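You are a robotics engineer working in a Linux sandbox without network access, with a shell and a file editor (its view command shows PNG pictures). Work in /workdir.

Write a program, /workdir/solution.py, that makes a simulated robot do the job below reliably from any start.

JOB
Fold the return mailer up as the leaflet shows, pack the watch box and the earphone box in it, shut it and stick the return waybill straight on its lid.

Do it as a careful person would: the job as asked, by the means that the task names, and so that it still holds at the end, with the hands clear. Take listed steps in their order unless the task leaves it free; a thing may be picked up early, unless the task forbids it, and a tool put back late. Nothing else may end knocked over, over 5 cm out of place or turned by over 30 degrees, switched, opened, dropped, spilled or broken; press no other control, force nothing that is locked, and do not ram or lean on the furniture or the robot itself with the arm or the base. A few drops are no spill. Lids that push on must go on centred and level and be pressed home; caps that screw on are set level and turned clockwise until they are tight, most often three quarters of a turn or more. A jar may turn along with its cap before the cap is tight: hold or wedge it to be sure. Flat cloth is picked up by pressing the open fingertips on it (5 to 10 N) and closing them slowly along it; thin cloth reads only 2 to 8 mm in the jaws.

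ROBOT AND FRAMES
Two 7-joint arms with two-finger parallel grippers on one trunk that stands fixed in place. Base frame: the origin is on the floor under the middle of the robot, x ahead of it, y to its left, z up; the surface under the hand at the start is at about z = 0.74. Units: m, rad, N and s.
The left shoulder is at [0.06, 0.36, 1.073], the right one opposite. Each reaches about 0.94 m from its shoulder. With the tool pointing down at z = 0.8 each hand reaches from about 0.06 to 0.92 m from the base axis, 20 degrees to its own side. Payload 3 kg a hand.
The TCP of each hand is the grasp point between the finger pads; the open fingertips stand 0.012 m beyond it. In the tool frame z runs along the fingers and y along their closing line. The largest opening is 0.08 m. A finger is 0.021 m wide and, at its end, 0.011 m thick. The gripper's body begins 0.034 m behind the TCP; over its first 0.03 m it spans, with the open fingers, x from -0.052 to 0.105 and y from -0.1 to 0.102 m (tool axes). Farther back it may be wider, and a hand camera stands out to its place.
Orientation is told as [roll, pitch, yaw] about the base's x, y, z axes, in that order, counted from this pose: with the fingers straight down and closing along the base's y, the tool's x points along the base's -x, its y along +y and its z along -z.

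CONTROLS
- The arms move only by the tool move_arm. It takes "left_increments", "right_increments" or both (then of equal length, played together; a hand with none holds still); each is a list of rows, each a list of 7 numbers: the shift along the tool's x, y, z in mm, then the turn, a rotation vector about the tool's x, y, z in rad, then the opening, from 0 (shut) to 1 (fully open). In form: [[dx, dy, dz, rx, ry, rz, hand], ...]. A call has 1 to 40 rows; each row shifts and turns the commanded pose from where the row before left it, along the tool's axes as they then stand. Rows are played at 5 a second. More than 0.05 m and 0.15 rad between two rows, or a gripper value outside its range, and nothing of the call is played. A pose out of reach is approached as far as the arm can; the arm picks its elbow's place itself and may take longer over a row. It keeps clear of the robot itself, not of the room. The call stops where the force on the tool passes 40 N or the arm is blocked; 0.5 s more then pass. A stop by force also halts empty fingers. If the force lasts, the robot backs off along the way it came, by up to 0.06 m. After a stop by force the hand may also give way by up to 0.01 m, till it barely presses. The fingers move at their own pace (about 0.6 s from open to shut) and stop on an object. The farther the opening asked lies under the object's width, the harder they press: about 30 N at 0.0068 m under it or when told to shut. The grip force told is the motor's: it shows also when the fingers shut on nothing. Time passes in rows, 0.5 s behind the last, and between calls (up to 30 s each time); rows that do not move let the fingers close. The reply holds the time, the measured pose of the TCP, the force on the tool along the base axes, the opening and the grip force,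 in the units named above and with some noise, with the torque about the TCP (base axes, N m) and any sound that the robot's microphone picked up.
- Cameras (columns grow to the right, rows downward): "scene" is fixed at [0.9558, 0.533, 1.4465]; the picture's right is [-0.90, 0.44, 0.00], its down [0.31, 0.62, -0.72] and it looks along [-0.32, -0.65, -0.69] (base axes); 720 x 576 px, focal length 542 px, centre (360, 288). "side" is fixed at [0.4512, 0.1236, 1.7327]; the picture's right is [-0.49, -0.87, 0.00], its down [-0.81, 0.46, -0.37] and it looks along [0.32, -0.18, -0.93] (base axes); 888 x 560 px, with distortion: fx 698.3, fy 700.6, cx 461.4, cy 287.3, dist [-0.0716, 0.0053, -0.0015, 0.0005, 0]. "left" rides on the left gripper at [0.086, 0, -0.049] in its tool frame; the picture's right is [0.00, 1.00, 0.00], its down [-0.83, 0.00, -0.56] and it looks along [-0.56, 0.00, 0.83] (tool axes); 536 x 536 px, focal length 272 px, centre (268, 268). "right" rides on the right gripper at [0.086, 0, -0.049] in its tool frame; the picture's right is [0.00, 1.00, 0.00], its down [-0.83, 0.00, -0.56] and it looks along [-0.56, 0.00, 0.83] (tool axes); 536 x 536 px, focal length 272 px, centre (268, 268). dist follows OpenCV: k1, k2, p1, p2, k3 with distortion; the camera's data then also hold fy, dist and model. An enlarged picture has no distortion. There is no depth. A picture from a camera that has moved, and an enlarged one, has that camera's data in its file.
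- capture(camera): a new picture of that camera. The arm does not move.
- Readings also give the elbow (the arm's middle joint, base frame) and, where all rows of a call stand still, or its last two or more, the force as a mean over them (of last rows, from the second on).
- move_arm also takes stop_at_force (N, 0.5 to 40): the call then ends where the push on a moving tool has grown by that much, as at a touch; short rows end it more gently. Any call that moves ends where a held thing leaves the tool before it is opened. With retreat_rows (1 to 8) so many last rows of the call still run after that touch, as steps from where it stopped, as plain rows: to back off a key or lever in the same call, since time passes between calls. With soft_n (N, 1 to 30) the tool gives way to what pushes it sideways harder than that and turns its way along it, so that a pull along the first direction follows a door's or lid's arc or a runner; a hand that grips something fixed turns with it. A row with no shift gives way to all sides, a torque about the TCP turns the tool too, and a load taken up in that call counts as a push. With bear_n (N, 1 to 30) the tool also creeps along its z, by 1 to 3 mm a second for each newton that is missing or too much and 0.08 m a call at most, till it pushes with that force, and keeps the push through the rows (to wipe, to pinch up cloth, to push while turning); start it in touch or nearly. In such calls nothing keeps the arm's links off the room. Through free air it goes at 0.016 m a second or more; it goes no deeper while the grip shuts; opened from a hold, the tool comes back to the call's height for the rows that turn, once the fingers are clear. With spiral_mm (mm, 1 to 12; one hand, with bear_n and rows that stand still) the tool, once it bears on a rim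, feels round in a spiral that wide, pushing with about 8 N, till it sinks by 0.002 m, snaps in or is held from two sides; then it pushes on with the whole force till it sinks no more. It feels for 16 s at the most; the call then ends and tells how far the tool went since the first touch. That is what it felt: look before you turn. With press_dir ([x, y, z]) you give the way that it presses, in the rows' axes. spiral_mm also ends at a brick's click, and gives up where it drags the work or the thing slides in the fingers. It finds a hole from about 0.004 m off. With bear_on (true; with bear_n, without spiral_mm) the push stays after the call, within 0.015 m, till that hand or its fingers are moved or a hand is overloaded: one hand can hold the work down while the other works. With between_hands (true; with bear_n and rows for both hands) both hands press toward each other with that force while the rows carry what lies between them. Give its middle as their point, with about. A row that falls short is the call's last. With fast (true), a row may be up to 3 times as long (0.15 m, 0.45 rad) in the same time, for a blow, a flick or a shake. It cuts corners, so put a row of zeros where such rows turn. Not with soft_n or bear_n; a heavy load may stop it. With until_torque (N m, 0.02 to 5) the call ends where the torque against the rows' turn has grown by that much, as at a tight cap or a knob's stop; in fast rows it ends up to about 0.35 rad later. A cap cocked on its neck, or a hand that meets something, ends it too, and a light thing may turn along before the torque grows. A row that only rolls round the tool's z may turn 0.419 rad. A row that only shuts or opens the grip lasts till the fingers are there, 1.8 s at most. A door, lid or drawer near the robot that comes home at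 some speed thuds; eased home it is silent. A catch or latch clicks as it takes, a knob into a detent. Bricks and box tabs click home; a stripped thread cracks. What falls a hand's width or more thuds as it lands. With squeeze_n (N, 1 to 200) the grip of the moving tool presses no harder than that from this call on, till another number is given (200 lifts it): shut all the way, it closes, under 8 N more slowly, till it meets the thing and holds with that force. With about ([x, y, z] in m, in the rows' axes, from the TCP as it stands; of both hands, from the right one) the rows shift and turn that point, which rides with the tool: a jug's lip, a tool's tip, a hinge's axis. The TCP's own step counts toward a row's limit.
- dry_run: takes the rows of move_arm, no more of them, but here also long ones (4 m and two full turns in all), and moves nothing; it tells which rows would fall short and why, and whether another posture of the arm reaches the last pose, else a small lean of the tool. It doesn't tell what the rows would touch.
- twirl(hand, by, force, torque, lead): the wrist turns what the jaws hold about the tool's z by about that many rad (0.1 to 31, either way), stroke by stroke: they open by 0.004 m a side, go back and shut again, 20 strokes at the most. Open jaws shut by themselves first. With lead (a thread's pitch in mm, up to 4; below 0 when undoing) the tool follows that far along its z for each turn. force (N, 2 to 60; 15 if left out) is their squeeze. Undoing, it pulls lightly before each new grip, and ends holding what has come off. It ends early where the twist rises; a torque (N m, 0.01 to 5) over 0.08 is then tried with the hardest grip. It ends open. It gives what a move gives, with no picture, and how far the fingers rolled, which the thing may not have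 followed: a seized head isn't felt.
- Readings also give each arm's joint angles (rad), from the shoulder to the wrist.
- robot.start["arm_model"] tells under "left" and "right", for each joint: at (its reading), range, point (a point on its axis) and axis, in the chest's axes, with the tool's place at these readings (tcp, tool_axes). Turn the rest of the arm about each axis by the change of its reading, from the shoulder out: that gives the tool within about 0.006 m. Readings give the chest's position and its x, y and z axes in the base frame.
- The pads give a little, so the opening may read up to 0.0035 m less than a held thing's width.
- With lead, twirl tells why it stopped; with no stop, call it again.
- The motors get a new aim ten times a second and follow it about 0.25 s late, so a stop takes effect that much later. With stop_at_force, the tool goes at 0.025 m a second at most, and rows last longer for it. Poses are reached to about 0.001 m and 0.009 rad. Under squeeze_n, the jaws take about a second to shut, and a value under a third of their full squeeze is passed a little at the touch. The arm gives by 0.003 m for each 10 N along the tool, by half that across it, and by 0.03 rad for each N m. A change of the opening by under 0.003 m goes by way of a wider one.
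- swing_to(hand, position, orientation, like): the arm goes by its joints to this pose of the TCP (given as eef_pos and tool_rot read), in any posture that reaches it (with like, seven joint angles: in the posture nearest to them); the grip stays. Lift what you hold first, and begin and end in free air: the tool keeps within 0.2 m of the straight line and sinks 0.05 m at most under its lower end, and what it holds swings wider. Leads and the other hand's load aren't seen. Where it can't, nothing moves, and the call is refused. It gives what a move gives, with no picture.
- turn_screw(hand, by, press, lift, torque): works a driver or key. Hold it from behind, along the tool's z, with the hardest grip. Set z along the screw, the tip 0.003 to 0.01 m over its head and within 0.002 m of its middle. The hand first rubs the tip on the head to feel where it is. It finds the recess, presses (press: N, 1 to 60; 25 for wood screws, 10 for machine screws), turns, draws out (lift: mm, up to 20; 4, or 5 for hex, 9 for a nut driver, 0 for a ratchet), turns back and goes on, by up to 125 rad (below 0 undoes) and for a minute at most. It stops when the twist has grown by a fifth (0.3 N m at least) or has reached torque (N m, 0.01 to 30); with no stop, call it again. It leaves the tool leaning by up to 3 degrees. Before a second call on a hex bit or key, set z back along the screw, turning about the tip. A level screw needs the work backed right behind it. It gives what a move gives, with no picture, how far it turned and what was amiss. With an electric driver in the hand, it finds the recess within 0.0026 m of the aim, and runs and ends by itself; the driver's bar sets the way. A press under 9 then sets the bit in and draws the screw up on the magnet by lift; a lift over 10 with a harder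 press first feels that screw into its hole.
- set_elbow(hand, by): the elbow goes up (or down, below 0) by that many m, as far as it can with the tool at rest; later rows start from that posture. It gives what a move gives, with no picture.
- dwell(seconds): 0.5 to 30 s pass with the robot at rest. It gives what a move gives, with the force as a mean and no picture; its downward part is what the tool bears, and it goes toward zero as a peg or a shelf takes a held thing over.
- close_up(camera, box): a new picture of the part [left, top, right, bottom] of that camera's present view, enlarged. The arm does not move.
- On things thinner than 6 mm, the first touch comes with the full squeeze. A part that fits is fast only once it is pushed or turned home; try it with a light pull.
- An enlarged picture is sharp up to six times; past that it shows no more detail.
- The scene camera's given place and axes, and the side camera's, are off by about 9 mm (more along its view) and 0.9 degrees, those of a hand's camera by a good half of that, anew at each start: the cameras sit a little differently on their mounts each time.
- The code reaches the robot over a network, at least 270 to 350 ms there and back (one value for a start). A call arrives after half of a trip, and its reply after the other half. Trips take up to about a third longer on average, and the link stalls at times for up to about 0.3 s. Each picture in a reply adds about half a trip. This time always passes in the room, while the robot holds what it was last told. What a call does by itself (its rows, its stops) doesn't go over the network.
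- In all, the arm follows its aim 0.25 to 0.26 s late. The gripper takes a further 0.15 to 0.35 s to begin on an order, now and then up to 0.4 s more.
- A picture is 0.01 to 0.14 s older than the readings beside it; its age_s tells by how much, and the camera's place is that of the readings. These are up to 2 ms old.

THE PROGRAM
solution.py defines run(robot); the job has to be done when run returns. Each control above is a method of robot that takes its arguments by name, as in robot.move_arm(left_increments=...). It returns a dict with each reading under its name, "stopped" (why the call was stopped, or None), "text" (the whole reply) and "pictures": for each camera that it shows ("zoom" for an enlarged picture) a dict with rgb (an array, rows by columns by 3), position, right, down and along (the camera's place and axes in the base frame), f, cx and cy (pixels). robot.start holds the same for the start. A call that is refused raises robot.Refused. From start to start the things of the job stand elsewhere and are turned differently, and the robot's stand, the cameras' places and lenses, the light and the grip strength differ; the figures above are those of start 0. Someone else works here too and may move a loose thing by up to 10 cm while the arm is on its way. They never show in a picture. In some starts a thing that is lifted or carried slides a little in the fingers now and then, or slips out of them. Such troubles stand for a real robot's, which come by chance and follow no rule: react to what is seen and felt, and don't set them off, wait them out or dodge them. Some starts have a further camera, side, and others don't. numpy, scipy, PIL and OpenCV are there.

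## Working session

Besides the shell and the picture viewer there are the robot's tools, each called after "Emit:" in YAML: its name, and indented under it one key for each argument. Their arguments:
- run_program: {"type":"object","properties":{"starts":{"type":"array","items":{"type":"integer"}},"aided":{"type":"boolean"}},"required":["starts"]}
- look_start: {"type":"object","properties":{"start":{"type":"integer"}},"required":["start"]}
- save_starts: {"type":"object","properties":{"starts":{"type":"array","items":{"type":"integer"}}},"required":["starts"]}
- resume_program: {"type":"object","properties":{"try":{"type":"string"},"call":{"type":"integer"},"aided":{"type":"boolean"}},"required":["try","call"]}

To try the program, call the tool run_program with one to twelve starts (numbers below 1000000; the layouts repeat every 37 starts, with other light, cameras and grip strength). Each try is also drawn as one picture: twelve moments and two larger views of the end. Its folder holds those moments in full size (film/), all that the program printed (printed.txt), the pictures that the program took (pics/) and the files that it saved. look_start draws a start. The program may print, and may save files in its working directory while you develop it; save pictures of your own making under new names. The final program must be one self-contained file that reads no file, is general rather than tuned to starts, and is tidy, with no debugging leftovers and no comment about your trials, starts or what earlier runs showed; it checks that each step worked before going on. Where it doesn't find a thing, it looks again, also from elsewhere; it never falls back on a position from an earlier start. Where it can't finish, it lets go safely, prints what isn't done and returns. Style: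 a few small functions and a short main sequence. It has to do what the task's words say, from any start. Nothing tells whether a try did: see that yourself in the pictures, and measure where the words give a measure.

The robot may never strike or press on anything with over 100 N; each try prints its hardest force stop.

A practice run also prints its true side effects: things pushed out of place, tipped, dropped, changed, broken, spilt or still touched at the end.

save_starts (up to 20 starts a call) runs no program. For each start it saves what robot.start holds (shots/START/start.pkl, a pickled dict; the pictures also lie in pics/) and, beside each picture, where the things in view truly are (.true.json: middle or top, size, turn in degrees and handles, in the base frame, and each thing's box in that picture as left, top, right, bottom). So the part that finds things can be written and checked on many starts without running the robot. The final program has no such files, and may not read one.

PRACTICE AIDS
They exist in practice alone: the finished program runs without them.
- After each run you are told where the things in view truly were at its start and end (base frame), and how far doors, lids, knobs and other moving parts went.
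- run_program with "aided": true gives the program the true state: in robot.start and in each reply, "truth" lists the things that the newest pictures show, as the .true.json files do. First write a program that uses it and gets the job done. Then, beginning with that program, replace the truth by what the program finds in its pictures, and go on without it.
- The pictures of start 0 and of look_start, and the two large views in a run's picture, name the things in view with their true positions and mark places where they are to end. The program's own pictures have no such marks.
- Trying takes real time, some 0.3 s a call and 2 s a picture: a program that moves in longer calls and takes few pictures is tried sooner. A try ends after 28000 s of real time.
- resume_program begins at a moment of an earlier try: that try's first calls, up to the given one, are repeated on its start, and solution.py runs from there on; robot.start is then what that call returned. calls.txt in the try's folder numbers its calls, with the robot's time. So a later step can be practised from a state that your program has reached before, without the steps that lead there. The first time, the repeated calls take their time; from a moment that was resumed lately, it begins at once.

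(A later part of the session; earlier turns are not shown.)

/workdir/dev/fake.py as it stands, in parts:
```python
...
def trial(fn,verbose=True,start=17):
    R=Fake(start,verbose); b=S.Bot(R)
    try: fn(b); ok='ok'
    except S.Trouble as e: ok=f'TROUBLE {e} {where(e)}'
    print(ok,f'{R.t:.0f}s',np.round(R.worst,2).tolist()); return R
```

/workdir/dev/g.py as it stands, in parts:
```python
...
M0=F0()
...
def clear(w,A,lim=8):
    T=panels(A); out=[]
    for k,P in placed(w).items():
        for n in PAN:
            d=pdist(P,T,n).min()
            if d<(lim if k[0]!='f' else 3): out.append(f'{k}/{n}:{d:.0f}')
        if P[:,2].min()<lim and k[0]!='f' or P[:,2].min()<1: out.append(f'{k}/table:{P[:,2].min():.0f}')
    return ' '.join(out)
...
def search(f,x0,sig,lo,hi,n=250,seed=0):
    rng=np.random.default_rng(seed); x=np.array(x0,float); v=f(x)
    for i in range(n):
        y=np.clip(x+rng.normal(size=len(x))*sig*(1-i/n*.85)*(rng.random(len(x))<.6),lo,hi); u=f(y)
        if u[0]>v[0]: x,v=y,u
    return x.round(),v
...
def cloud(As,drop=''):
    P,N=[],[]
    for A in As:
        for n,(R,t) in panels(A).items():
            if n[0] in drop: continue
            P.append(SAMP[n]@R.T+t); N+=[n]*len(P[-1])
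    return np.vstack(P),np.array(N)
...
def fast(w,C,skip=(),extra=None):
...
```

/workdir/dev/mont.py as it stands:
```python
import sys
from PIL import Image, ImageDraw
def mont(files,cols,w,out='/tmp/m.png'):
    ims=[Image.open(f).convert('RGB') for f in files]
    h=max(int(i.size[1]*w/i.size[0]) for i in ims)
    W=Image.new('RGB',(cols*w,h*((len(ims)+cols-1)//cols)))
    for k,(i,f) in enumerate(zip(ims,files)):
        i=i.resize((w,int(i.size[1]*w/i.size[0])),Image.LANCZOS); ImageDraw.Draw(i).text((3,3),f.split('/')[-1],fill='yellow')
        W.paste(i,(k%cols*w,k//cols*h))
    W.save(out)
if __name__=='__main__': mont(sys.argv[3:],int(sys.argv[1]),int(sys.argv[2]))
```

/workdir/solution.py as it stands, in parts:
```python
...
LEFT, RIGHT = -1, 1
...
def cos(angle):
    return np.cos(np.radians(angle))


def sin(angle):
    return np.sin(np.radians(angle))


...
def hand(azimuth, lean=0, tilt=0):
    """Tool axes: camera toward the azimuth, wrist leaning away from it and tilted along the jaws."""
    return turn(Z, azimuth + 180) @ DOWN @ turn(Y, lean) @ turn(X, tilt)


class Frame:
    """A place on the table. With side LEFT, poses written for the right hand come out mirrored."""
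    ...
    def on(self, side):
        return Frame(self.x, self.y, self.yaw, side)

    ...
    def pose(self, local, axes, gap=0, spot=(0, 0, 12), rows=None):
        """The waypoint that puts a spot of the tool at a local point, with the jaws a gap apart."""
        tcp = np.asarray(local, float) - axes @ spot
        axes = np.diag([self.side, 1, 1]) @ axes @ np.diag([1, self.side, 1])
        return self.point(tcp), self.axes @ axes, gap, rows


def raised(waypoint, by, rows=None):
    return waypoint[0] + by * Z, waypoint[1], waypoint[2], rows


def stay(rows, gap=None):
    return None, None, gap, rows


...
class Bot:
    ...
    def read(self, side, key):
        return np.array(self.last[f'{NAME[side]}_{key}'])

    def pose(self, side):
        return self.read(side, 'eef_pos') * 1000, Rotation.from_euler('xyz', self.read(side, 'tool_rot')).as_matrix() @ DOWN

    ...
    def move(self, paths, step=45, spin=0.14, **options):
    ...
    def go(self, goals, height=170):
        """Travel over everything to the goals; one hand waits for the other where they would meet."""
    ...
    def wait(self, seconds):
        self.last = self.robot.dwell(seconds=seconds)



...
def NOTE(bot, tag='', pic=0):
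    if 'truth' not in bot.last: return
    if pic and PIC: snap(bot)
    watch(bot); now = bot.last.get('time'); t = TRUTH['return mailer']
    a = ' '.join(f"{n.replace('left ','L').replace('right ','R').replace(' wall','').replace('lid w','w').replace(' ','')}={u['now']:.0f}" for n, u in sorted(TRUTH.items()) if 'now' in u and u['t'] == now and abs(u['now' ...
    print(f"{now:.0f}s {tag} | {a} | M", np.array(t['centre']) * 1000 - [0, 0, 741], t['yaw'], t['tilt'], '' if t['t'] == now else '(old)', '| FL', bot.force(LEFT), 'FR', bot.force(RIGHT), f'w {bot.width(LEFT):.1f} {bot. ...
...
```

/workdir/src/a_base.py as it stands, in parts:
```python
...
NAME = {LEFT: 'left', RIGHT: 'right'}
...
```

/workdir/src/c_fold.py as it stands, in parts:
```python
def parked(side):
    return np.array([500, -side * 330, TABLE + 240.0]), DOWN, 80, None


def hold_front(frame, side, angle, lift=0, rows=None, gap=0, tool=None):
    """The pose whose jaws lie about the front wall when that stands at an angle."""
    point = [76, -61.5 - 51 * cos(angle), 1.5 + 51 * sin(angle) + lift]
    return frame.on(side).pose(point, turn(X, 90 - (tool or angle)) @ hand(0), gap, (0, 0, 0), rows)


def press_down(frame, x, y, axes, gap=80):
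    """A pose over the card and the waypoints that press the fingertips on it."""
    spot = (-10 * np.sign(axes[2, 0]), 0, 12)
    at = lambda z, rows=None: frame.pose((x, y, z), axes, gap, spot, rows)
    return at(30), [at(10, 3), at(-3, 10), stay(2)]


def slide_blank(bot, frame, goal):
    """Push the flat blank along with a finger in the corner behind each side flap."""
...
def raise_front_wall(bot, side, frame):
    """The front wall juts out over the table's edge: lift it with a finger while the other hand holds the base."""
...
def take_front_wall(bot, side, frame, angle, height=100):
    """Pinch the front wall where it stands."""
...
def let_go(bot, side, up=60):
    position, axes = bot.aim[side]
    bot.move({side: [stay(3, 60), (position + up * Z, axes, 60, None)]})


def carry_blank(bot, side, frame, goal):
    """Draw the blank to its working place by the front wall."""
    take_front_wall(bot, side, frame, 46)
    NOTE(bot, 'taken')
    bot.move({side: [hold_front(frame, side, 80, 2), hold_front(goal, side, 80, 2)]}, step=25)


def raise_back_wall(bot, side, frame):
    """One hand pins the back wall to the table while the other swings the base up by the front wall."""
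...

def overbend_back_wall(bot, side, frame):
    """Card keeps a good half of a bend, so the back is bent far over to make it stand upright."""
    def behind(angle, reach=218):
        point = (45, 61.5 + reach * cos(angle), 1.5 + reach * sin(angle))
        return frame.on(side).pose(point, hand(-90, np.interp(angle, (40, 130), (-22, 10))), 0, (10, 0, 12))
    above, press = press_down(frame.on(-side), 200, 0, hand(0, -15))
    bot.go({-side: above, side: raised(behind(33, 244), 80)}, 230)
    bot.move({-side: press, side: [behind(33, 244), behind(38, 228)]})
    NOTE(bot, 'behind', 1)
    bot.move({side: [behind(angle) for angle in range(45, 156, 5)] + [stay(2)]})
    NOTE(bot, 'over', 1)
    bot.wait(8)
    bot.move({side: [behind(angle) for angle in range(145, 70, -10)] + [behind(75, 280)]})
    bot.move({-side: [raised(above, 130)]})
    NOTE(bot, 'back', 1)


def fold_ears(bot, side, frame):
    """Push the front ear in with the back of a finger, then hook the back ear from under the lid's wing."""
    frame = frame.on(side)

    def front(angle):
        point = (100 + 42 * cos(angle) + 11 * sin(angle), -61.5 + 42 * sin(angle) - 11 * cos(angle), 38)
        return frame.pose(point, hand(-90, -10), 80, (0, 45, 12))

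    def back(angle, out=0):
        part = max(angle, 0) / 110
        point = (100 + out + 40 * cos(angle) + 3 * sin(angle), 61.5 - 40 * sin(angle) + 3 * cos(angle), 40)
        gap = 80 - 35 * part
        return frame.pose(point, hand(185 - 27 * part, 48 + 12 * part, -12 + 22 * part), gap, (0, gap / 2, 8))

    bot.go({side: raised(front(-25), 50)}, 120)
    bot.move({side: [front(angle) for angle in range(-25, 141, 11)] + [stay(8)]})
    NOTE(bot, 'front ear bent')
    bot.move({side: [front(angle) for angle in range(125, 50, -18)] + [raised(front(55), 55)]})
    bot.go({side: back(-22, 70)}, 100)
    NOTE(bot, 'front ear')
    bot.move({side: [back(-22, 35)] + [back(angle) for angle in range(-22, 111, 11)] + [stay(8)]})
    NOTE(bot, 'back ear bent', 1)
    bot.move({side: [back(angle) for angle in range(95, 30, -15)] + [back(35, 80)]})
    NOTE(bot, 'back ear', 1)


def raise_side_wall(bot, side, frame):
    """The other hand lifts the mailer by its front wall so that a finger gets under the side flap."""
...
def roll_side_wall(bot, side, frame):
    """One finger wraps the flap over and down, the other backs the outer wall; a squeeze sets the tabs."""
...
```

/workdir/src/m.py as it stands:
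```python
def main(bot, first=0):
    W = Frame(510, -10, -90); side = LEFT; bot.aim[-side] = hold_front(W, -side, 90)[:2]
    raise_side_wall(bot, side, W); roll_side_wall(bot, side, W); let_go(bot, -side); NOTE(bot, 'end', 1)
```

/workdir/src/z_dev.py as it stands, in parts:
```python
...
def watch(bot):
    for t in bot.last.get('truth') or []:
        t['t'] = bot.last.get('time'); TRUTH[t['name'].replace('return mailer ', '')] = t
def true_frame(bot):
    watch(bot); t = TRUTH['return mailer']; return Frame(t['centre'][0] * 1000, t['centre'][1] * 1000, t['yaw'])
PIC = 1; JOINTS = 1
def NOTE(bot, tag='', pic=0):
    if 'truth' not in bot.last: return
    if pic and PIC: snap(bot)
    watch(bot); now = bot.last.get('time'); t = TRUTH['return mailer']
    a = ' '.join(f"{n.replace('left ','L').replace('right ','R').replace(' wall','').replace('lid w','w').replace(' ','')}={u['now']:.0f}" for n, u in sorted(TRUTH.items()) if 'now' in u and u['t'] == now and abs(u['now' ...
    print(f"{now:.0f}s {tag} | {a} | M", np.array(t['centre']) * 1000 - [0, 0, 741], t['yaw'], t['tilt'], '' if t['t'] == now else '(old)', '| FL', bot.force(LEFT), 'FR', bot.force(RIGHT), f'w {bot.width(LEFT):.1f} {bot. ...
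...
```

View /tmp/m.png

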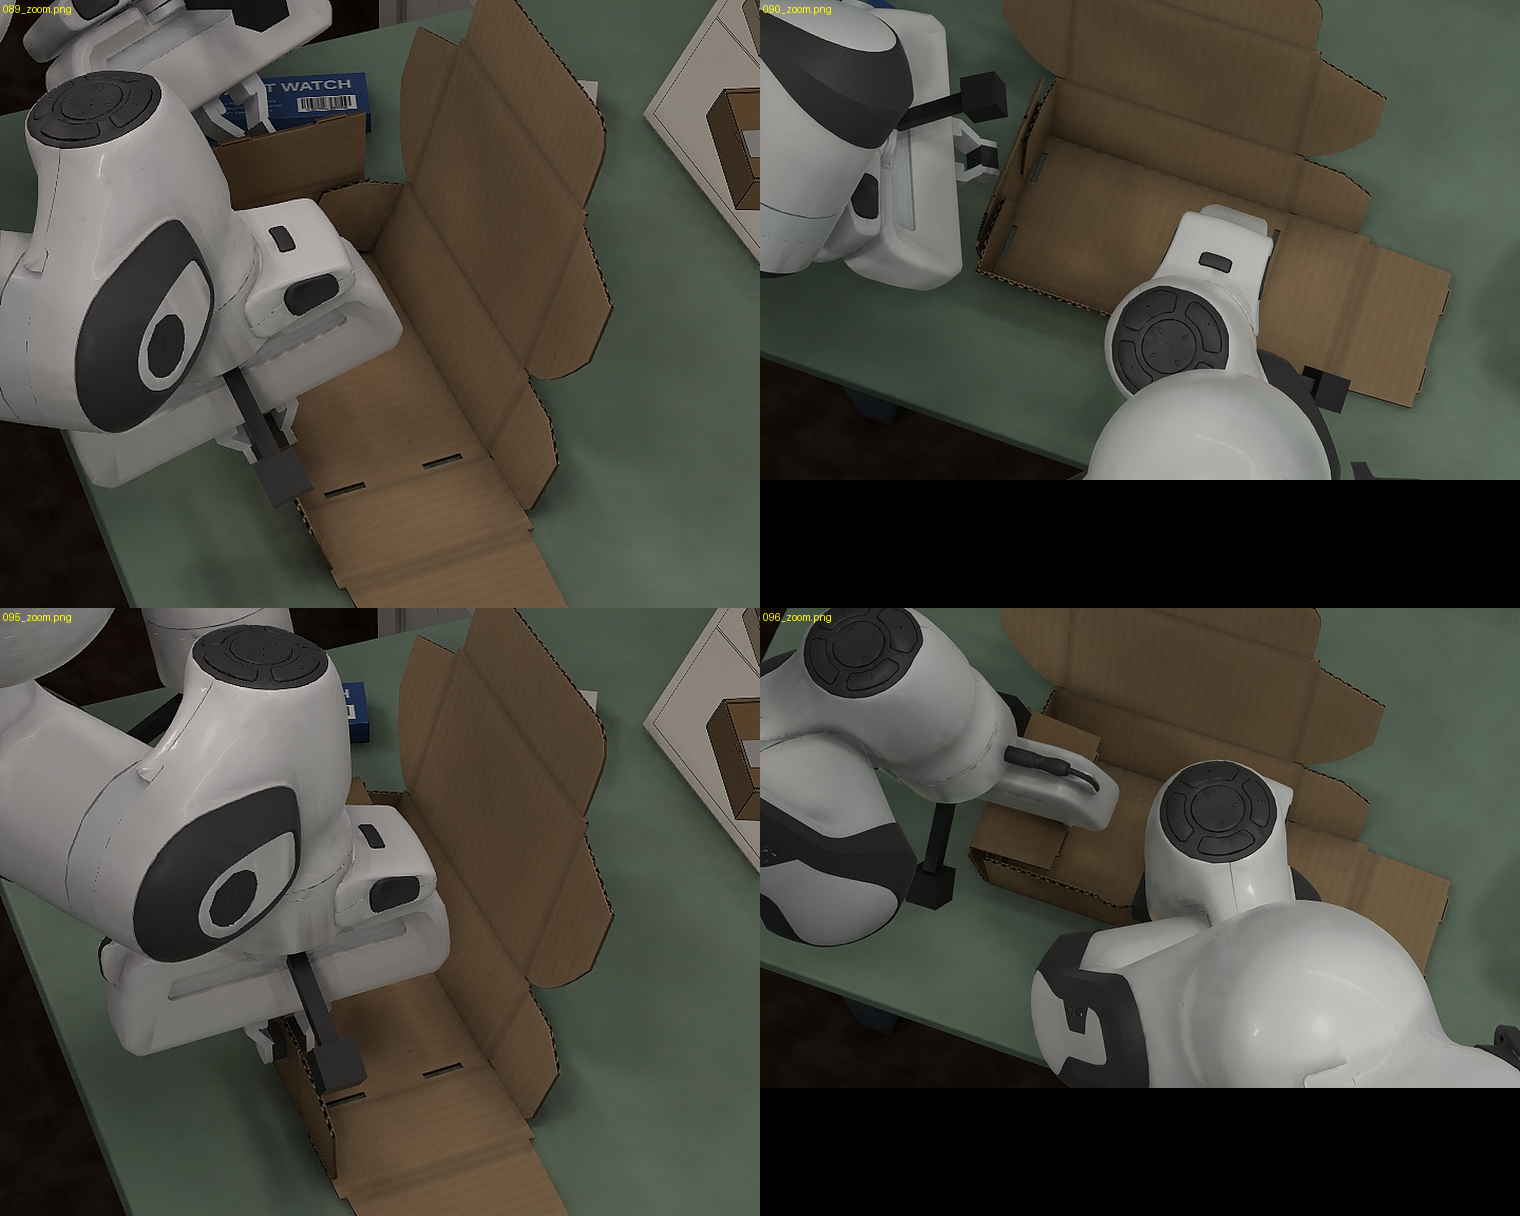

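```bash
cd /workdir; tail -12 runs/030_start17/solution.py; cat runs/030_start17/printed.txt | cut -c1-230; cat /tmp/t.py; cat runs/030_start17/calls.txt | cut -c1-80 | sed -n 1,45p
```

```text
    logged(bot)
    try: main(bot)
    except Trouble as e:
        import traceback
        print('TROUBLE', e, [f'{f.name}:{f.lineno}' for f in traceback.extract_tb(e.__traceback__)][1:]); NOTE(bot); print(bot.last['text'][:150], '...', bot.last['text'][-300:])
    import pickle; pickle.dump(LOG, open('moves.pkl', 'wb'))
def main(bot, first=0):
    edge = Frame(345 + 92, -30, -90); W = Frame(500, -30, -90); lead = LEFT
    bot.go({RIGHT: parked(RIGHT)}, 150)
    carry_blank(bot, lead, true_frame(bot), W); NOTE(bot, 'carried')
    raise_back_wall(bot, lead, W)
    overbend_back_wall(bot, -lead, W)
56s taken | front=60 | M [442. -35.   0.] -90.0 0  | FL [-0.7 -0.2  4.1] FR [-0.1 -0.  -0.1] w 2.7 79.7  [ 0.2  0.4  0.6  2.5 -1.8  0.5  0.9] [ 0.1 -0.2  0.   2.5  0.   0.8  0.1]
58s carried | front=79 | M [505. -28.   0.] -90.0 0  | FL [-1.6 -0.3  3.6] FR [ 0.5 -0.2 -0.4] w 2.6 79.7  [-0.   0.5  0.6  2.4 -1.1  0.4  0. ] [ 0.1 -0.2  0.   2.5  0.   0.8  0.1]
69s pinned | front=78 | M [505. -29.   1.] -90.0 0  | FL [ 1.4 -0.7  1.7] FR [-6.6 -2.1 17.7] w 2.7 0.2  [-0.   0.5  0.6  2.4 -1.1  0.4  0. ] [ 0.1  0.8  0.2  1.8  0.3  0.9 -3. ]
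75s swung | back=82 front=32 | M [562. -26.  62.] -92.0 83  | FL [-1.7  0.2 -0.4] FR [-3.8  0.7 16.3] w 2.4 0.2  [-0.2  0.8  0.9  1.6 -0.4  1.4 -0.8] [ 0.1  0.8  0.2  1.8  0.3  0.9 -3. ]
83s down | front=79 | M [504. -27.   1.] -89.0 0  | FL [-1.  -0.6  1.8] FR [ 5.1  5.  -2.5] w 2.4 0.2  [ 0.   0.5  0.6  2.4 -1.1  0.4  0. ] [-0.   0.7  0.2  1.8  0.2  1.  -3.2]
97s back | front=69 | M [504. -29.   1.] -89.0 0  | FL [ 0.2 -0.4 -1.3] FR [ 3.1  3.4 -2.1] w 60.7 0.2  [ 0.2  0.2  0.5  2.5 -1.2  0.3  0.2] [-0.   0.7  0.2  1.8  0.2  1.  -3.2]
109s behind | back=37 front=69 | M [486. -24.   1.] -91.0 0  | FL [-3.4  0.7 13.2] FR [ 0.2 -0.1 -0.1] w 80.0 0.2  [ 0.2  0.5  0.3  2.4  0.7  0.2 -1.8] [ 0.8  0.7 -0.5  1.7  0.3  0.5  0.3]
116s over | front=69 Lbackear=-3 lid=22 tuckflap=2 | M [481. -24.   1.] -92.0 0  | FL [-2.3  2.  13.1] FR [0.9 0.4 1.1] w 80.0 0.2  [ 0.2  0.5  0.3  2.4  0.7  0.2 -1.8] [ 1.1  0.2 -0.4  2.5  0.3  0.6  0.4]
130s back | back=80 front=69 lid=10 | M [481. -24.   1.] -92.0 0  | FL [-0.4  0.9 -0.8] FR [0.6 0.2 0.1] w 80.0 0.2  [ 0.2  0.   0.2  2.5  0.5  0.5 -1.6] [ 1.   0.3 -0.5  1.9  0.1  0.9  0.4]
import sys; sys.path.insert(0,'/workdir/dev')
from fake import *
from solution import *
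def seq(M,E,W):
    def f(bot):
        edge=S.Frame(E+92,W.y,-90); lead=LEFT if W.y<0 else RIGHT
        S.slide_blank(bot,M,edge); S.raise_front_wall(bot,lead,edge); S.carry_blank(bot,lead,edge,W); S.raise_back_wall(bot,lead,W); S.overbend_back_wall(bot,-lead,W)
        for side in (LEFT,RIGHT):
            bot.go({side:parked(side)},200)
            take_front_wall(bot,-side,W,64,100); bot.move({-side:[hold_front(W,-side,90)]})
            fold_ears(bot,side,W); raise_side_wall(bot,side,W); roll_side_wall(bot,side,W); let_go(bot,-side)
    return f
R=trial(seq(S.Frame(496,-49,-85),345,S.Frame(500,-30,-90)),1)
1 4.3 s move_arm
2 6.8 s move_arm
3 8.2 s move_arm
4 11.3 s move_arm
5 13.4 s move_arm
6 23.2 s move_arm
7 26.9 s move_arm
8 30.8 s move_arm
9 37.3 s move_arm
10 40.2 s move_arm
11 47.2 s move_arm
12 51.5 s move_arm
13 56.2 s move_arm
14 58.2 s move_arm
15 65.1 s move_arm
16 69.0 s move_arm
17 75.0 s move_arm
18 75.3 s capture
19 75.9 s close_up
20 76.4 s capture
21 76.9 s close_up
22 79.1 s move_arm
23 81.2 s move_arm
24 83.4 s move_arm
25 83.8 s close_up
26 84.3 s close_up
27 93.3 s move_arm
28 96.6 s move_arm
29 97.0 s close_up
30 97.5 s close_up
31 105.2 s move_arm
32 109.1 s move_arm
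33 109.4 s close_up
34 109.9 s close_up
35 116.0 s move_arm
36 116.4 s close_up
37 116.9 s close_up
38 125.9 s dwell
39 128.8 s move_arm
40 130.5 s move_arm
41 130.8 s close_up
42 131.3 s close_up
```

```bash
cd /workdir; python3 - <<'E'
import re
s=open('src/c_fold.py').read()
a=s.index('def overbend_back_wall'); b=s.index('def fold_ears')
s=s[:a]+'''def overbend_back_wall(bot, side, frame):
    """Card keeps a good half of a bend, so the back wall is pressed nearly flat to make it stand upright."""
    def behind(angle, reach=218, off=0, rows=None):
        point = (45, 61.5 + reach * cos(angle) + off * sin(angle), 1.5 + reach * sin(angle) - off * cos(angle))
        lean = np.interp(angle, (40, 110, 132, 150), (-22, 5, 40, 30))
        return frame.on(side).pose(point, hand(-90, lean), 0, (np.interp(angle, (145, 155), (10, -10)), 0, 12), rows)
    above, press = press_down(frame.on(-side), 200, 0, hand(0, -15))
    bot.go({-side: above, side: raised(behind(30, 256), 90)}, 230)
    bot.move({-side: press})
    bot.move({side: [behind(30, 256), behind(36, 230)] + [behind(angle) for angle in range(45, 126, 5)]})
    NOTE(bot, '125')
    bot.move({side: [behind(angle, reach, 2, 3) for angle, reach in ((132, 190), (138, 150), (143, 110), (148, 75), (153, 52))]})
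    NOTE(bot, '153', 1)
    bot.move({side: [behind(angle, 46, 2, 3) for angle in (160, 166, 171)] + [stay(2)]})
    NOTE(bot, 'flat', 1)
    bot.wait(10)
    bot.move({side: [behind(angle, 48, 2) for angle in (160, 150)] + [behind(138, 60, 6), behind(125, 120, 15), behind(110, 200, 15), behind(100, 230, 15), behind(80, 290)]})
    NOTE(bot, 'back', 1)
    bot.move({-side: [raised(above, 130)]})
    NOTE(bot, 'back')


'''+s[b:]
open('src/c_fold.py','w').write(s)
open('src/m.py','w').write('''def main(bot, first=0):
    W = Frame(504, -29, -89)
    overbend_back_wall(bot, RIGHT, W)
    for t in (10, 20): bot.wait(t); bot.last = bot.robot.capture(camera='side'); NOTE(bot, 'wait')
''')
E
./mk; cat > /tmp/t.py <<'E'
import sys; sys.path.insert(0,'/workdir/dev')
from fake import *
from solution import *
def seq(M,E,W):
    def f(bot):
        edge=S.Frame(E+92,W.y,-90); lead=LEFT if W.y<0 else RIGHT
        S.slide_blank(bot,M,edge); S.raise_front_wall(bot,lead,edge); S.carry_blank(bot,lead,edge,W); S.raise_back_wall(bot,lead,W); S.overbend_back_wall(bot,-lead,W)
    return f
R=trial(seq(S.Frame(496,-49,-85),345,S.Frame(500,-30,-90)),1)
E
python3 /tmp/t.py
```

```text
36s raise_front_wall:283 room (0.52, 'l4') clear 17 ['body', 'cam'] fast 0.04 [0.5, 0.4, 0.4, 2.5, -1.8, 0.6, -0.6] [0.2, 0.7, 0.4, 2.0, 0.1, 0.9, 0.5]
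80s raise_back_wall:324 room (0.61, 'l4') clear 188 ['plug', 'body'] fast 0.4 [0.5, 0.4, 0.1, 2.4, -1.4, 0.2, 0.4] [-0.2, 0.7, 0.3, 1.9, 0.1, 1.0, -3.1]
ok 120s [0.18, 17.33]
```

Emit:
resume_program:
  try: "030_start17"
  call: 30
  aided: true

```text
start 17: the program crashed; ended at 151 s after 18 calls; force stops 0; side effects: none; picture: runs/033_start17/film.png
truly, at the start (base frame, m): return mailer middle [0.496, -0.049, 0.741], turned -85.0 degrees; watch box middle [0.57, 0.255, 0.749], turned -16.0 degrees; return mailer inside top [0.5, -0.049, 0.743], turned -85.0 degrees; earphone box middle [0.752, 0.164, 0.749], turned -120.0 degrees; return waybill middle [0.515, -0.358, 0.815], turned -88.0 degrees; return mailer left back ear middle [0.576, 0.086, 0.741], turned to 0.0 degrees (shut 90.0, open 0.0); return mailer left lid wing middle [0.67, 0.083, 0.741], turned to 0.0 degrees (shut 90.0, open 0.0); return mailer left inner wall middle [0.477, 0.154, 0.741], turned to 0.0 degrees (shut 90.0, open 0.0); return mailer left wall top middle [0.48, 0.12, 0.741], turned to 0.0 degrees (shut 90.0, open 0.0); return mailer left outer wall middle [0.484, 0.086, 0.741], turned to 0.0 degrees (shut 90.0, open 0.0); label feeder middle [0.547, -0.357, 0.777], turned -88.0 degrees; return mailer right inner wall middle [0.514, -0.252, 0.741], turned to 0.0 degrees (shut 90.0, open 0.0); return mailer right wall top middle [0.511, -0.218, 0.741], turned to 0.0 degrees (shut 90.0, open 0.0); return mailer lid middle [0.68, -0.032, 0.741], turned to -0.0 degrees (shut 90.0, open 0.0); return mailer right outer wall middle [0.508, -0.183, 0.741], turned to 0.0 degrees (shut 90.0, open 0.0); return mailer back wall middle [0.589, -0.04, 0.741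], turned to -0.0 degrees (shut 90.0, open 0.0)
truly, at the end (base frame, m): return mailer middle [0.492, -0.027, 0.741], turned -92.0 degrees; watch box middle [0.57, 0.255, 0.749], turned -16.0 degrees; return mailer inside top [0.496, -0.027, 0.743], turned -92.0 degrees; earphone box middle [0.752, 0.164, 0.749], turned -120.0 degrees; return waybill middle [0.506, -0.395, 0.815], turned -108.0 degrees; return mailer left lid wing middle [0.55, 0.086, 0.865], turned to 0.1 degrees (shut 90.0, open 0.0); return mailer tuck flap middle [0.537, -0.029, 0.952], turned to 1.0 degrees (shut 90.0, open 0.0); return mailer left inner wall middle [0.501, 0.177, 0.742], turned to 0.3 degrees (shut 90.0, open 0.0); return mailer left back ear middle [0.57, 0.094, 0.772], turned to -27.2 degrees (shut 90.0, open 0.0); return mailer left wall top middle [0.499, 0.143, 0.742], turned to -0.2 degrees (shut 90.0, open 0.0); return mailer left front ear middle [0.425, 0.103, 0.77], turned to 0.0 degrees (shut 90.0, open 0.0); return mailer left outer wall middle [0.498, 0.108, 0.742], turned to 0.0 degrees (shut 90.0, open 0.0); return mailer lid middle [0.545, -0.029, 0.864], turned to 1.7 degrees (shut 90.0, open 0.0); return mailer right lid wing middle [0.54, -0.145, 0.865], turned to 0.8 degrees (shut 90.0, open 0.0); return mailer back wall middle [0.552, -0.03, 0.773], turned to 93.0 degrees (shut 90.0, open 0.0); return mailer front wall middle [0.419, -0.024, 0.771], turned to 69.5 degrees (shut 90.0, open 0.0)
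truly, parts that move: return mailer left back ear turns from 90 (shut) to 0 (open) degrees: 0 at the start, -53.9 to 0.1 on the way, -27.2 at the end; return mailer left lid wing turns from 90 (shut) to 0 (open) degrees: 0 at the start, 0 to 0.1 on the way, 0.1 at the end; return mailer left inner wall turns from 90 (shut) to 0 (open) degrees: 0 at the start, 0 to 0.4 on the way, 0.3 at the end; return mailer left wall top turns from 90 (shut) to 0 (open) degrees: 0 at the start, -0.4 to 0 on the way, -0.2 at the end; return mailer left outer wall turns from 90 (shut) to 0 (open) degrees: 0 at the start, -0.3 to 0.2 on the way, 0 at the end; return mailer right inner wall turns from 90 (shut) to 0 (open) degrees: 0 at the start, 0 to 0 on the way, -0 at the end; return mailer right wall top turns from 90 (shut) to 0 (open) degrees: 0 at the start, 0 to 0.1 on the way, 0 at the end; return mailer lid turns from 90 (shut) to 0 (open) degrees: -0 at the start, -0.2 to 9 on the way, 1.7 at the end
112s 125 | front=70 lid=9 tuckflap=2 | M [493. -27.   1.] -92.0 0  | FL [-2.9  2.  13.6] FR [0.1 0.  1.3] w 80.2 0.0  [ 0.2  0.5  0.3  2.4  0.7  0.2 -1.8] [ 1.   0.3 -0.5  2.1  0.4  1.3  0.3]
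116s 153 | back=140 Lbackear=-7 lid=2 Rbackear=-7 | M [493. -27.   0.] -92.0 0  | FL [-2.1  2.  12.6] FR [ 1.6  0.9 10.8] w 80.1 0.0  [ 0.2  0.5  0.3  2.4  0.7  0.2 -1.8] [ 0.9  0.8 -0.4  1.8  0.6  1.2  0.1]
121s flat | back=148 front=70 Lbackear=-26 lid=2 Rbackear=-26 | M [493. -27.   0.] -92.0 0  | FL [-1.7  2.4 12.3] FR [ 0.9 -3.3 26.4] w 80.1 0.0  [ 0.2  0.5  0.3  2.4  0.7  0.2 -1.8] [ 0.9  0.8 -0.4  1.8  0.6  1.2  0.1]
137s back | back=93 front=70 Lbackear=-27 lid=2 Rbackear=-27 | M [492. -27.   1.] -93.0 0  | FL [-2.5  3.1 13.1] FR [ 0.  -0.2 -0.3] w 80.1 0.0  [ 0.2  0.5  0.3  2.4  0.7  0.2 -1.8] [ 1.1  0.3 -0.6  1.9  0.1  0.9  0.4]
140s back | back=93 front=70 Lbackear=-27 lid=2 Rbackear=-27 | M [492. -27.   0.] -92.0 0  | FL [-0.2  0.2 -0.5] FR [-0.4  0.3  0.4] w 80.2 0.0  [ 0.2  0.   0.2  2.5  0.5  0.5 -1.6] [ 1.1  0.3 -0.6  1.9  0.1  0.9  0.4]
Traceback (most recent call last):
  File "solution.py", line 452, in run
    try: main(bot)
         ~~~~^^^^^
  File "solution.py", line 460, in main
    for t in (10, 20): bot.wait(t); bot.last = bot.robot.capture(camera='side'); NOTE(bot, 'wait')
                                                                                 ~~~~^^^^^^^^^^^^^
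  File "solution.py", line 426, in NOTE
    print(f"{now:.0f}s {tag} | {a} | M", np.array(t['centre']) * 1000 - [0, 0, 741], t['yaw'], t['tilt'], '' if t['t'] == now else '(old)', '| FL', bot.force(LEFT), 'FR', bot.force(RIGHT), f'w {bot.width(LEFT):.1f} {bot.width(RIGHT):.1f}', bot.last.get('sound', '') or '', *([bot.read(s, 'joint angles') for s in NAME] if JOINTS else []))
            ^^^^^^^^^
TypeError: unsupported format string passed to NoneType.__format__
```

```bash
cd /workdir/runs/033_start17; ls pics; python3 ../../dev/mont.py 2 700 $(ls pics/*zoom.png | tail -6)
```

```text
044_zoom.json
044_zoom.png
051_scene.json
051_scene.png
052_zoom.json
052_zoom.png
053_side.json
053_side.png
054_zoom.json
054_zoom.png
056_zoom.json
056_zoom.png
057_zoom.json
057_zoom.png
061_zoom.json
061_zoom.png
062_zoom.json
062_zoom.png
066_side.json
066_side.png
```

View /tmp/m.png

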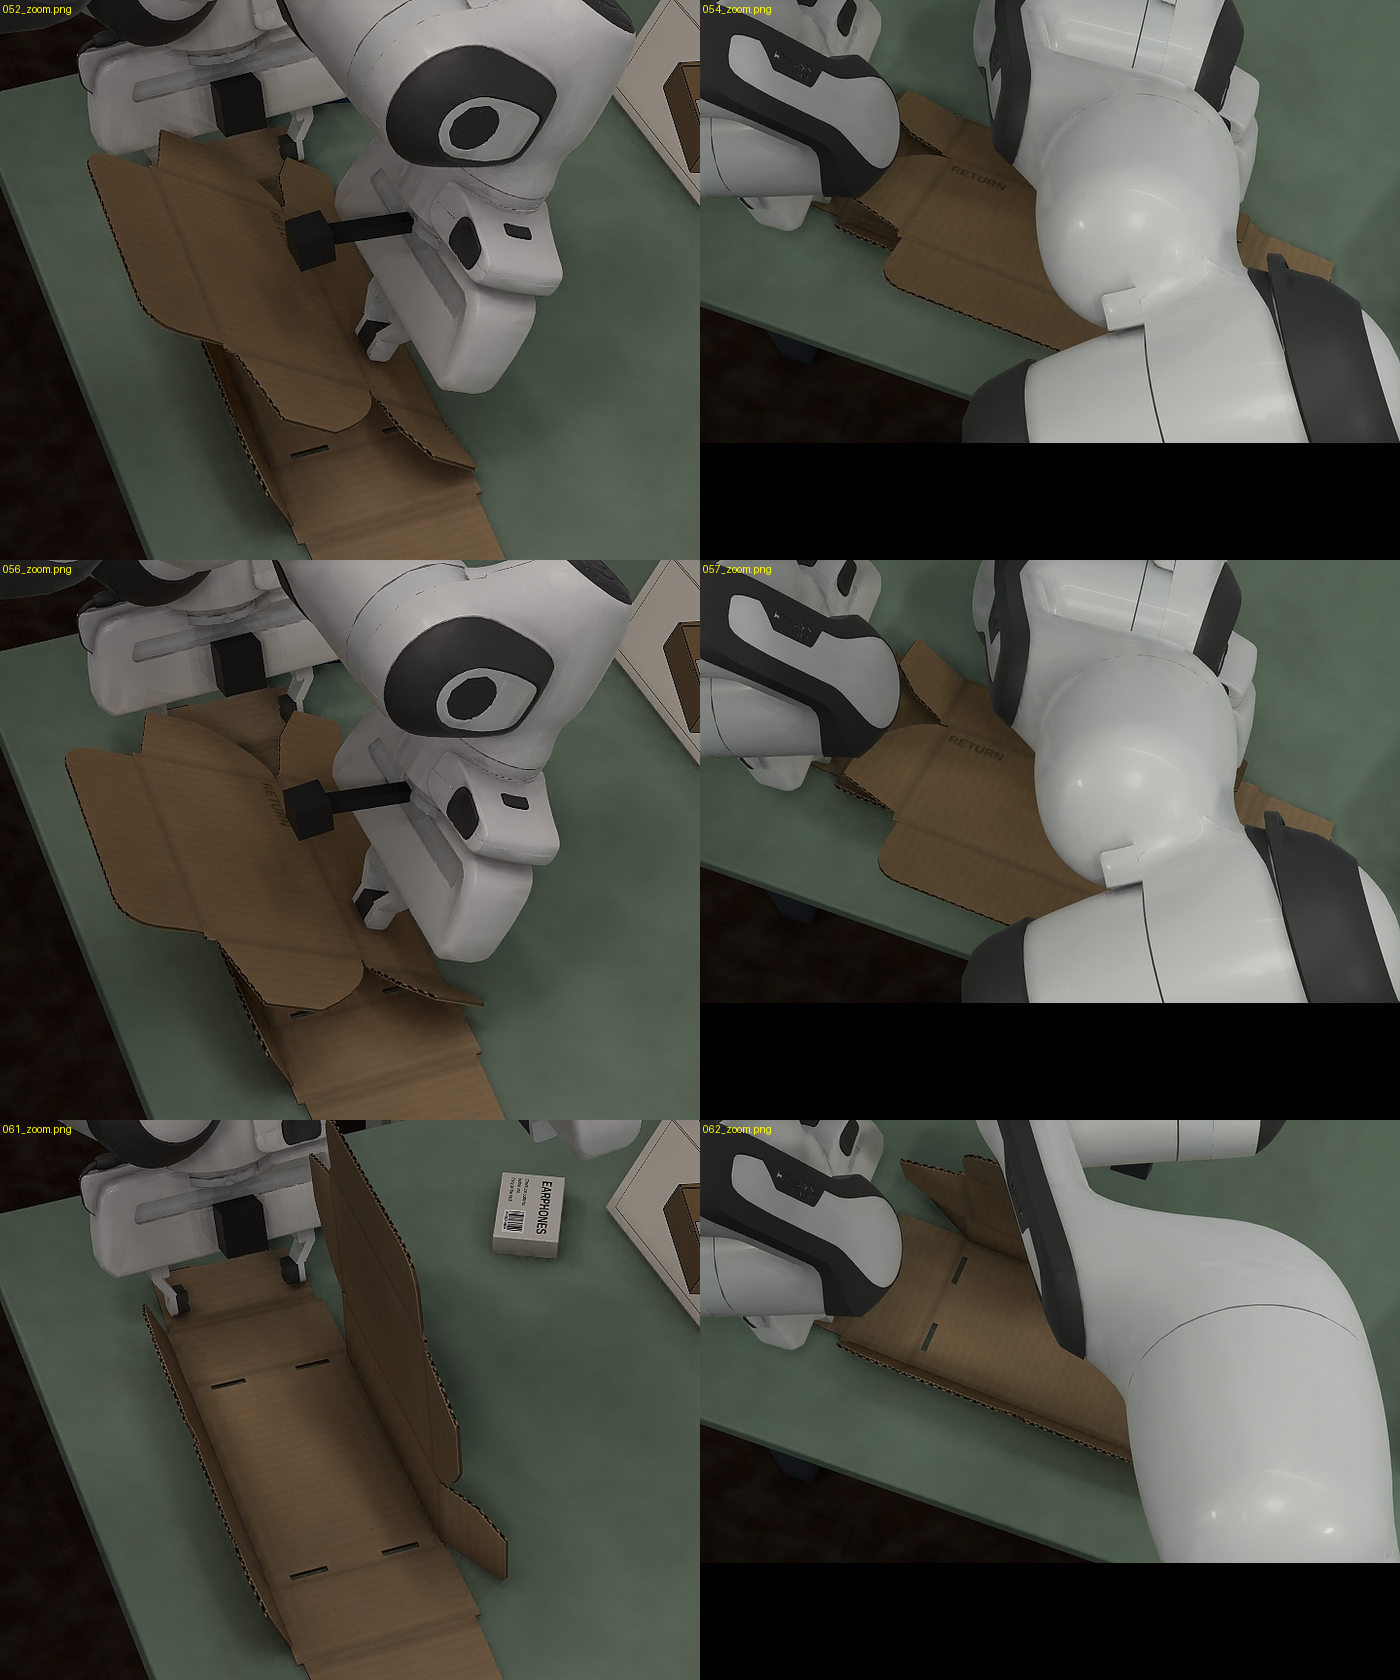

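```bash
cd /workdir; tail -8 runs/033_start17/calls.txt; tail -12 runs/031_start17/solution.py | tail -6; python3 - <<'E'
s=open('/workdir/src/c_fold.py').read()
s=s.replace("bot.go({side: back(-22, 70)}, 100)","bot.go({side: back(-44, 70)}, 100)").replace("[back(-22, 35)] + [back(angle) for angle in range(-22, 111, 11)]","[back(-44, 35)] + [back(angle) for angle in range(-44, 111, 11)]")
open('/workdir/src/c_fold.py','w').write(s)
s=open('/workdir/src/z_dev.py').read()
s=s.replace("watch(bot); now = bot.last.get('time')","watch(bot); now = bot.last.get('time') or 0")
open('/workdir/src/z_dev.py','w').write(s)
E
cat > /tmp/c.py <<'E'
exec(open('/workdir/dev/g.py').read())
def back(angle, out=0):
    part = max(angle, 0) / 110
    point = (100 + out + 40 * cos(angle) + 3 * sin(angle), 61.5 - 40 * sin(angle) + 3 * cos(angle), 40)
    gap = 80 - 35 * part
    return M0.pose(point, hand(185 - 27 * part, 48 + 12 * part, -12 + 22 * part), gap, (0, gap / 2, 8))
for a,o in ((-44,70),(-44,35),(-44,0),(-22,0),(0,0),(30,0),(60,0),(90,0),(110,0)):
    print(a,o,clear(back(a,o),dict(back=93,lid=2,front=90,bear=max(a,-27),Rfear=85)))
E
python3 /tmp/c.py
```

```text
41 122.2 s close_up
42 133.3 s dwell
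43 136.8 s move_arm
44 137.1 s close_up
45 137.6 s close_up
46 139.6 s move_arm
47 150.4 s dwell
48 150.8 s capture
def main(bot, first=0):
    W = Frame(510, -10, -90); side = LEFT
    bot.go({s: parked(s) for s in NAME}, 270)
    take_front_wall(bot, -side, true_frame(bot), 68); NOTE(bot, 'taken')
    bot.move({-side: [hold_front(W, -side, 90, 2), hold_front(W, -side, 90)]}, step=15); NOTE(bot, 'held')
    fold_ears(bot, side, W); raise_side_wall(bot, side, W); roll_side_wall(bot, side, W); let_go(bot, -side); NOTE(bot, 'end', 1)
-44 70 
-44 35 cam/Rwing:0
-44 0 f+/Rbear:3 cam/lid:0 cam/Rwing:0
-22 0 f+/Rbear:0 cam/lid:7 cam/Rwing:3
0 0 f+/Rbear:2
30 0 f+/Rbear:0
60 0 f+/Rbear:0 f-/Rfear:0
90 0 f+/Rbear:0 f-/Rfear:0
110 0 f+/Rbear:0 f-/Rfear:0 body/front:7 body/Rfear:7
```

```bash
cd /workdir; cat > /tmp/c.py <<'E'
exec(open('/workdir/dev/g.py').read())
def back(angle, out=0):
    point = (100 + out + 40 * cos(angle) + 3 * sin(angle), 61.5 - 40 * sin(angle) + 3 * cos(angle), 40)
    gap = np.interp(angle,(0,110),(80,45))
    return M0.pose(point, hand(*[np.interp(angle,(-40,0,110),v) for v in ((200,188,158),(52,50,60),(-16,-12,10))]), gap, (0, gap / 2, 8))
for a,o in ((-40,70),(-40,35),(-40,0),(-22,0),(0,0),(30,0),(60,0),(90,0),(110,0)):
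    print(a,o,clear(back(a,o),dict(back=93,lid=2,front=90,bear=max(a,-27),Rfear=85),12))
E
python3 /tmp/c.py
```

```text
-40 70 
-40 35 cam/Rwing:1
-40 0 cam/Rwing:0
-22 0 f+/Rbear:0 cam/Rwing:6
0 0 f+/Rbear:2
30 0 f+/Rbear:0
60 0 f+/Rbear:0 f-/Rfear:0
90 0 f+/Rbear:0 f-/Rfear:0
110 0 f+/Rbear:0 f-/Rfear:0 body/front:7 body/Rfear:7 body/Rwing:8
```

```bash
cd /workdir; cat > /tmp/c.py <<'E'
exec(open('/workdir/dev/g.py').read())
def back(angle,p,out=0):
    r=p[3]
    point = (100 + out + r * cos(angle) + 3 * sin(angle), 61.5 - r * sin(angle) + 3 * cos(angle), p[4])
    return M0.pose(point, hand(*p[:3]), 80, (0, 40, 8))
for a,e in ((-42,-27),(-28,-15),(0,3)):
    C=cloud([dict(back=b,lid=2,front=90,bear=e,Rfear=85) for b in (87,93)],'L')
    f=lambda p: min(fast(back(a,p),C,[('f+','Rbear')]),fast(back(a,p,30),C,[('f+','Rbear')]))
    print(a,f([185,48,-12,40,40]),search(f,[185,50,-10,42,40],[10,5,6,3,4],[150,35,-25,40,28],[215,62,20,46,46],300))
E
python3 /tmp/c.py
```

```text
-42 (-7.4, 'cam/Rwing') (array([209.,  39., -21.,  40.,  46.]), (8.4, 'f-0/table'))
-28 (-0.4, 'cam/Rwing') (array([198.,  52., -24.,  40.,  46.]), (10.2, 'cam/Rwing'))
0 (13.899999999999999, 'f-0/table') (array([194.,  41., -11.,  45.,  46.]), (20.1, 'f-0/table'))
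```

```bash
cd /workdir; python3 - <<'E'
s=open('/workdir/src/c_fold.py').read()
a=s.index("    def back(angle, out=0):"); b=s.index("    bot.go({side: raised(front(-25)")
s=s[:a]+'''    def back(angle, out=0):
        azimuth, lean, tilt, gap, z = (np.interp(angle, (-40, 0, 110), values) for values in (
            (207, 187, 158), (41, 48, 60), (-22, -12, 10), (80, 80, 45), (46, 41, 40)))
        point = (100 + out + 40 * cos(angle) + 3 * sin(angle), 61.5 - 40 * sin(angle) + 3 * cos(angle), z)
        return frame.pose(point, hand(azimuth, lean, tilt), gap, (0, gap / 2, 8))

'''+s[b:]
s=s.replace("back(-44, 70)","back(-40, 70)").replace("[back(-44, 35)] + [back(angle) for angle in range(-44, 111, 11)]","[back(-40, 35)] + [back(angle) for angle in range(-40, 111, 10)]")
open('/workdir/src/c_fold.py','w').write(s)
open('/workdir/src/m.py','w').write('''def main(bot, first=0):
    W = Frame(510, -10, -90); side = LEFT
    bot.go({s: parked(s) for s in NAME}, 270)
    take_front_wall(bot, -side, true_frame(bot), 68); NOTE(bot, 'taken')
    bot.move({-side: [hold_front(W, -side, 90, 2), hold_front(W, -side, 90)]}, step=15); NOTE(bot, 'held')
    fold_ears(bot, side, W); raise_side_wall(bot, side, W); roll_side_wall(bot, side, W); let_go(bot, -side); NOTE(bot, 'end', 1)
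''')
E
sed -i 's/^PIC = 1; JOINTS = 1/PIC = 1; JOINTS = 0/' src/z_dev.py; ./mk
```

```text
(no output)
```

Emit:
resume_program:
  try: "033_start17"
  call: 46
  aided: true

```text
start 17: the program ran to its end; ended at 215 s after 31 calls; force stops 1, the hardest at 41 N; side effects: return box front is still touched; return box left side is still touched; return box left roll is still touched; return box left inner is still touched; picture: runs/034_start17/film.png
truly, at the start (base frame, m): return mailer middle [0.496, -0.049, 0.741], turned -85.0 degrees; watch box middle [0.57, 0.255, 0.749], turned -16.0 degrees; return mailer inside top [0.5, -0.049, 0.743], turned -85.0 degrees; earphone box middle [0.752, 0.164, 0.749], turned -120.0 degrees; return waybill middle [0.515, -0.358, 0.815], turned -88.0 degrees; return mailer left back ear middle [0.576, 0.086, 0.741], turned to 0.0 degrees (shut 90.0, open 0.0); return mailer left lid wing middle [0.67, 0.083, 0.741], turned to 0.0 degrees (shut 90.0, open 0.0); return mailer left inner wall middle [0.477, 0.154, 0.741], turned to 0.0 degrees (shut 90.0, open 0.0); return mailer left wall top middle [0.48, 0.12, 0.741], turned to 0.0 degrees (shut 90.0, open 0.0); return mailer left outer wall middle [0.484, 0.086, 0.741], turned to 0.0 degrees (shut 90.0, open 0.0); label feeder middle [0.547, -0.357, 0.777], turned -88.0 degrees; return mailer right inner wall middle [0.514, -0.252, 0.741], turned to 0.0 degrees (shut 90.0, open 0.0); return mailer right wall top middle [0.511, -0.218, 0.741], turned to 0.0 degrees (shut 90.0, open 0.0); return mailer lid middle [0.68, -0.032, 0.741], turned to -0.0 degrees (shut 90.0, open 0.0); return mailer right outer wall middle [0.508, -0.183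, 0.741], turned to 0.0 degrees (shut 90.0, open 0.0); return mailer back wall middle [0.589, -0.04, 0.741], turned to -0.0 degrees (shut 90.0, open 0.0)
truly, at the end (base frame, m): return mailer middle [0.511, -0.013, 0.742], turned -91.0 degrees; watch box middle [0.57, 0.255, 0.749], turned -16.0 degrees; return mailer inside top [0.515, -0.013, 0.743], turned -91.0 degrees; earphone box middle [0.752, 0.164, 0.749], turned -120.0 degrees; return waybill middle [0.506, -0.395, 0.815], turned -108.0 degrees; return mailer left inner wall middle [0.512, 0.08, 0.82], turned to 77.1 degrees (shut 90.0, open 0.0); return mailer left wall top middle [0.512, 0.108, 0.806], turned to 8.6 degrees (shut 90.0, open 0.0); return mailer left outer wall middle [0.512, 0.099, 0.772], turned to 73.6 degrees (shut 90.0, open 0.0); return mailer left front ear middle [0.478, 0.088, 0.772], turned to 88.6 degrees (shut 90.0, open 0.0); return mailer right front ear middle [0.447, -0.14, 0.772], turned to 0.0 degrees (shut 90.0, open 0.0); return mailer front wall middle [0.449, -0.012, 0.773], turned to 90.3 degrees (shut 90.0, open 0.0); return mailer right outer wall middle [0.509, -0.148, 0.742], turned to 0.5 degrees (shut 90.0, open 0.0); return mailer left back ear middle [0.593, 0.11, 0.769], turned to -25.8 degrees (shut 90.0, open 0.0); return mailer left lid wing middle [0.604, 0.101, 0.863], turned to -1.3 degrees (shut 90.0, open 0.0); return mailer right wall top middle [0.508, -0.183, 0.742], turned to 0.1 degrees (shut 90.0, open 0.0); return mailer back wall middle [0.58, -0.014, 0.773], turned to 76.1 degrees (shut 90.0, open 0.0)
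truly, parts that move: return mailer left back ear turns from 90 (shut) to 0 (open) degrees: 0 at the start, -53.5 to 0.1 on the way, -25.8 at the end; return mailer left lid wing turns from 90 (shut) to 0 (open) degrees: 0 at the start, -1.4 to 0.1 on the way, -1.3 at the end; return mailer left inner wall turns from 90 (shut) to 0 (open) degrees: 0 at the start, 0 to 82.3 on the way, 77.1 at the end; return mailer left wall top turns from 90 (shut) to 0 (open) degrees: 0 at the start, -0.3 to 24.9 on the way, 8.6 at the end; return mailer left outer wall turns from 90 (shut) to 0 (open) degrees: 0 at the start, -0.3 to 87.2 on the way, 73.6 at the end; return mailer right inner wall turns from 90 (shut) to 0 (open) degrees: 0 at the start, 0 to 0.1 on the way, 0.1 at the end; return mailer right wall top turns from 90 (shut) to 0 (open) degrees: 0 at the start, 0 to 0.2 on the way, 0.1 at the end; return mailer lid turns from 90 (shut) to 0 (open) degrees: -0 at the start, -0.5 to 8.8 on the way, -0.5 at the end
152s taken | back=89 front=82 Rbackear=-27 | M [491. -26.   1.] -92.0 0  | FL [ 0.2 -0.  -0.1] FR [ 0.  -0.2 -0.1] w 80.1 2.8 
154s held | back=88 front=90 Rbackear=-27 | M [510. -11.   1.] -90.0 0  | FL [-0.2  0.5 -0.2] FR [ 0.  -0.1  0.8] w 80.1 2.8 
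162s front ear bent | front=90 Lbackear=-27 Lfrontear=154 Rbackear=-27 | M [509. -10.   1.] -90.0 0  | FL [0.7 0.  0.4] FR [-0.7 -0.4  0.2] w 80.1 2.8 
169s front ear | front=90 Lbackear=-26 Lfrontear=85 | M [510. -10.   1.] -90.0 0  | FL [0.6 0.  0. ] FR [-0.1  0.6  0.2] w 80.1 2.8 
175s back ear bent | back=84 front=90 Lbackear=-16 Lfrontear=134 | M [510. -12.   0.] -91.0 0  | FL [2.1 5.5 3.3] FR [-2.1 -4.3  1.4] w 45.1 2.8 
179s back ear | front=90 Lbackear=-17 Lfrontear=85 Rbackear=-26 | M [510. -10.   1.] -90.0 0  | FL [ 0.8 -0.5  0.5] FR [ 0.1 -0.1  0. ] w 68.5 2.8 
186s lifted | back=83 front=43 Lfrontear=85 Rbackear=-26 | M [507. -10.  84.] -90.0 15  | FL [-0.1  0.4  0.3] FR [-0.1 -0.4 -0.4] w 0.0 2.8 
193s on finger | front=74 Lbackear=-17 Lfrontear=85 Linner=8 Louter=21 Lwalltop=8 | M [510.  -9.   1.] -90.0 0  | FL [-0.4  0.4 -0.9] FR [ 0.  -0.5 -0.7] w 0.0 2.8 
198s flap up | front=74 Lbackear=-39 Lfrontear=88 Linner=9 Louter=87 Lwalltop=10 | M [510.  -9.   1.] -90.0 0  | FL [0.2 1.7 0.3] FR [ 0.  -1.8  0.1] w 0.0 2.8 
201s flap | back=79 front=90 Lbackear=-20 Louter=43 Rbackear=-23 | M [509.  -9.   1.] -90.0 0  | FL [-0.7  0.6 -0.3] FR [ 0.5 -0.5  0.5] w 0.0 2.8 
211s over | back=78 front=90 Lbackear=-29 Lfrontear=89 Linner=82 Louter=77 Lwalltop=25 | M [510. -10.   1.] -90.0 0  | FL [0.3 0.  1.1] FR [-0.4 -0.4 -0.2] w 79.7 2.8 
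TROUBLE stopped in row 11 (left hand): the force on the tool passed its limit at 41 N (the readings are from after the stop); the commanded pose is now the measured one ['main:462', 'roll_side_wall:407', 'wrapped:443', 'move:195']
215s  | back=76 front=90 Lbackear=-26 Lfrontear=89 Linner=77 Louter=74 Lwalltop=9 | M [510. -13.   1.] -91.0 0  | FL [0.8 1.1 0.1] FR [ 0.3 -0.5 -0.9] w 51.4 2.8 
time: 214.9
left_eef_pos: [0.5031, 0.0833, 0.8006]
left_tool_rot: [-0.057, -0.101, -0.004]
left_contact_force: [0.8, 1.1, 0.1]
left_torque: [-0.03, 0. ... 002, -0.0, 1.073]
chest axes: [[1.0, -0.0001, -0.0002], [0.0001, 1.0, -0.0001], [0.0002, 0.0001, 1.0]]
stops so far: 1, the hardest at 41 N
stopped in row 11 (left hand): the force on the tool passed its limit at 41 N (the readings are from after the stop); the commanded pose is now the measured one
```

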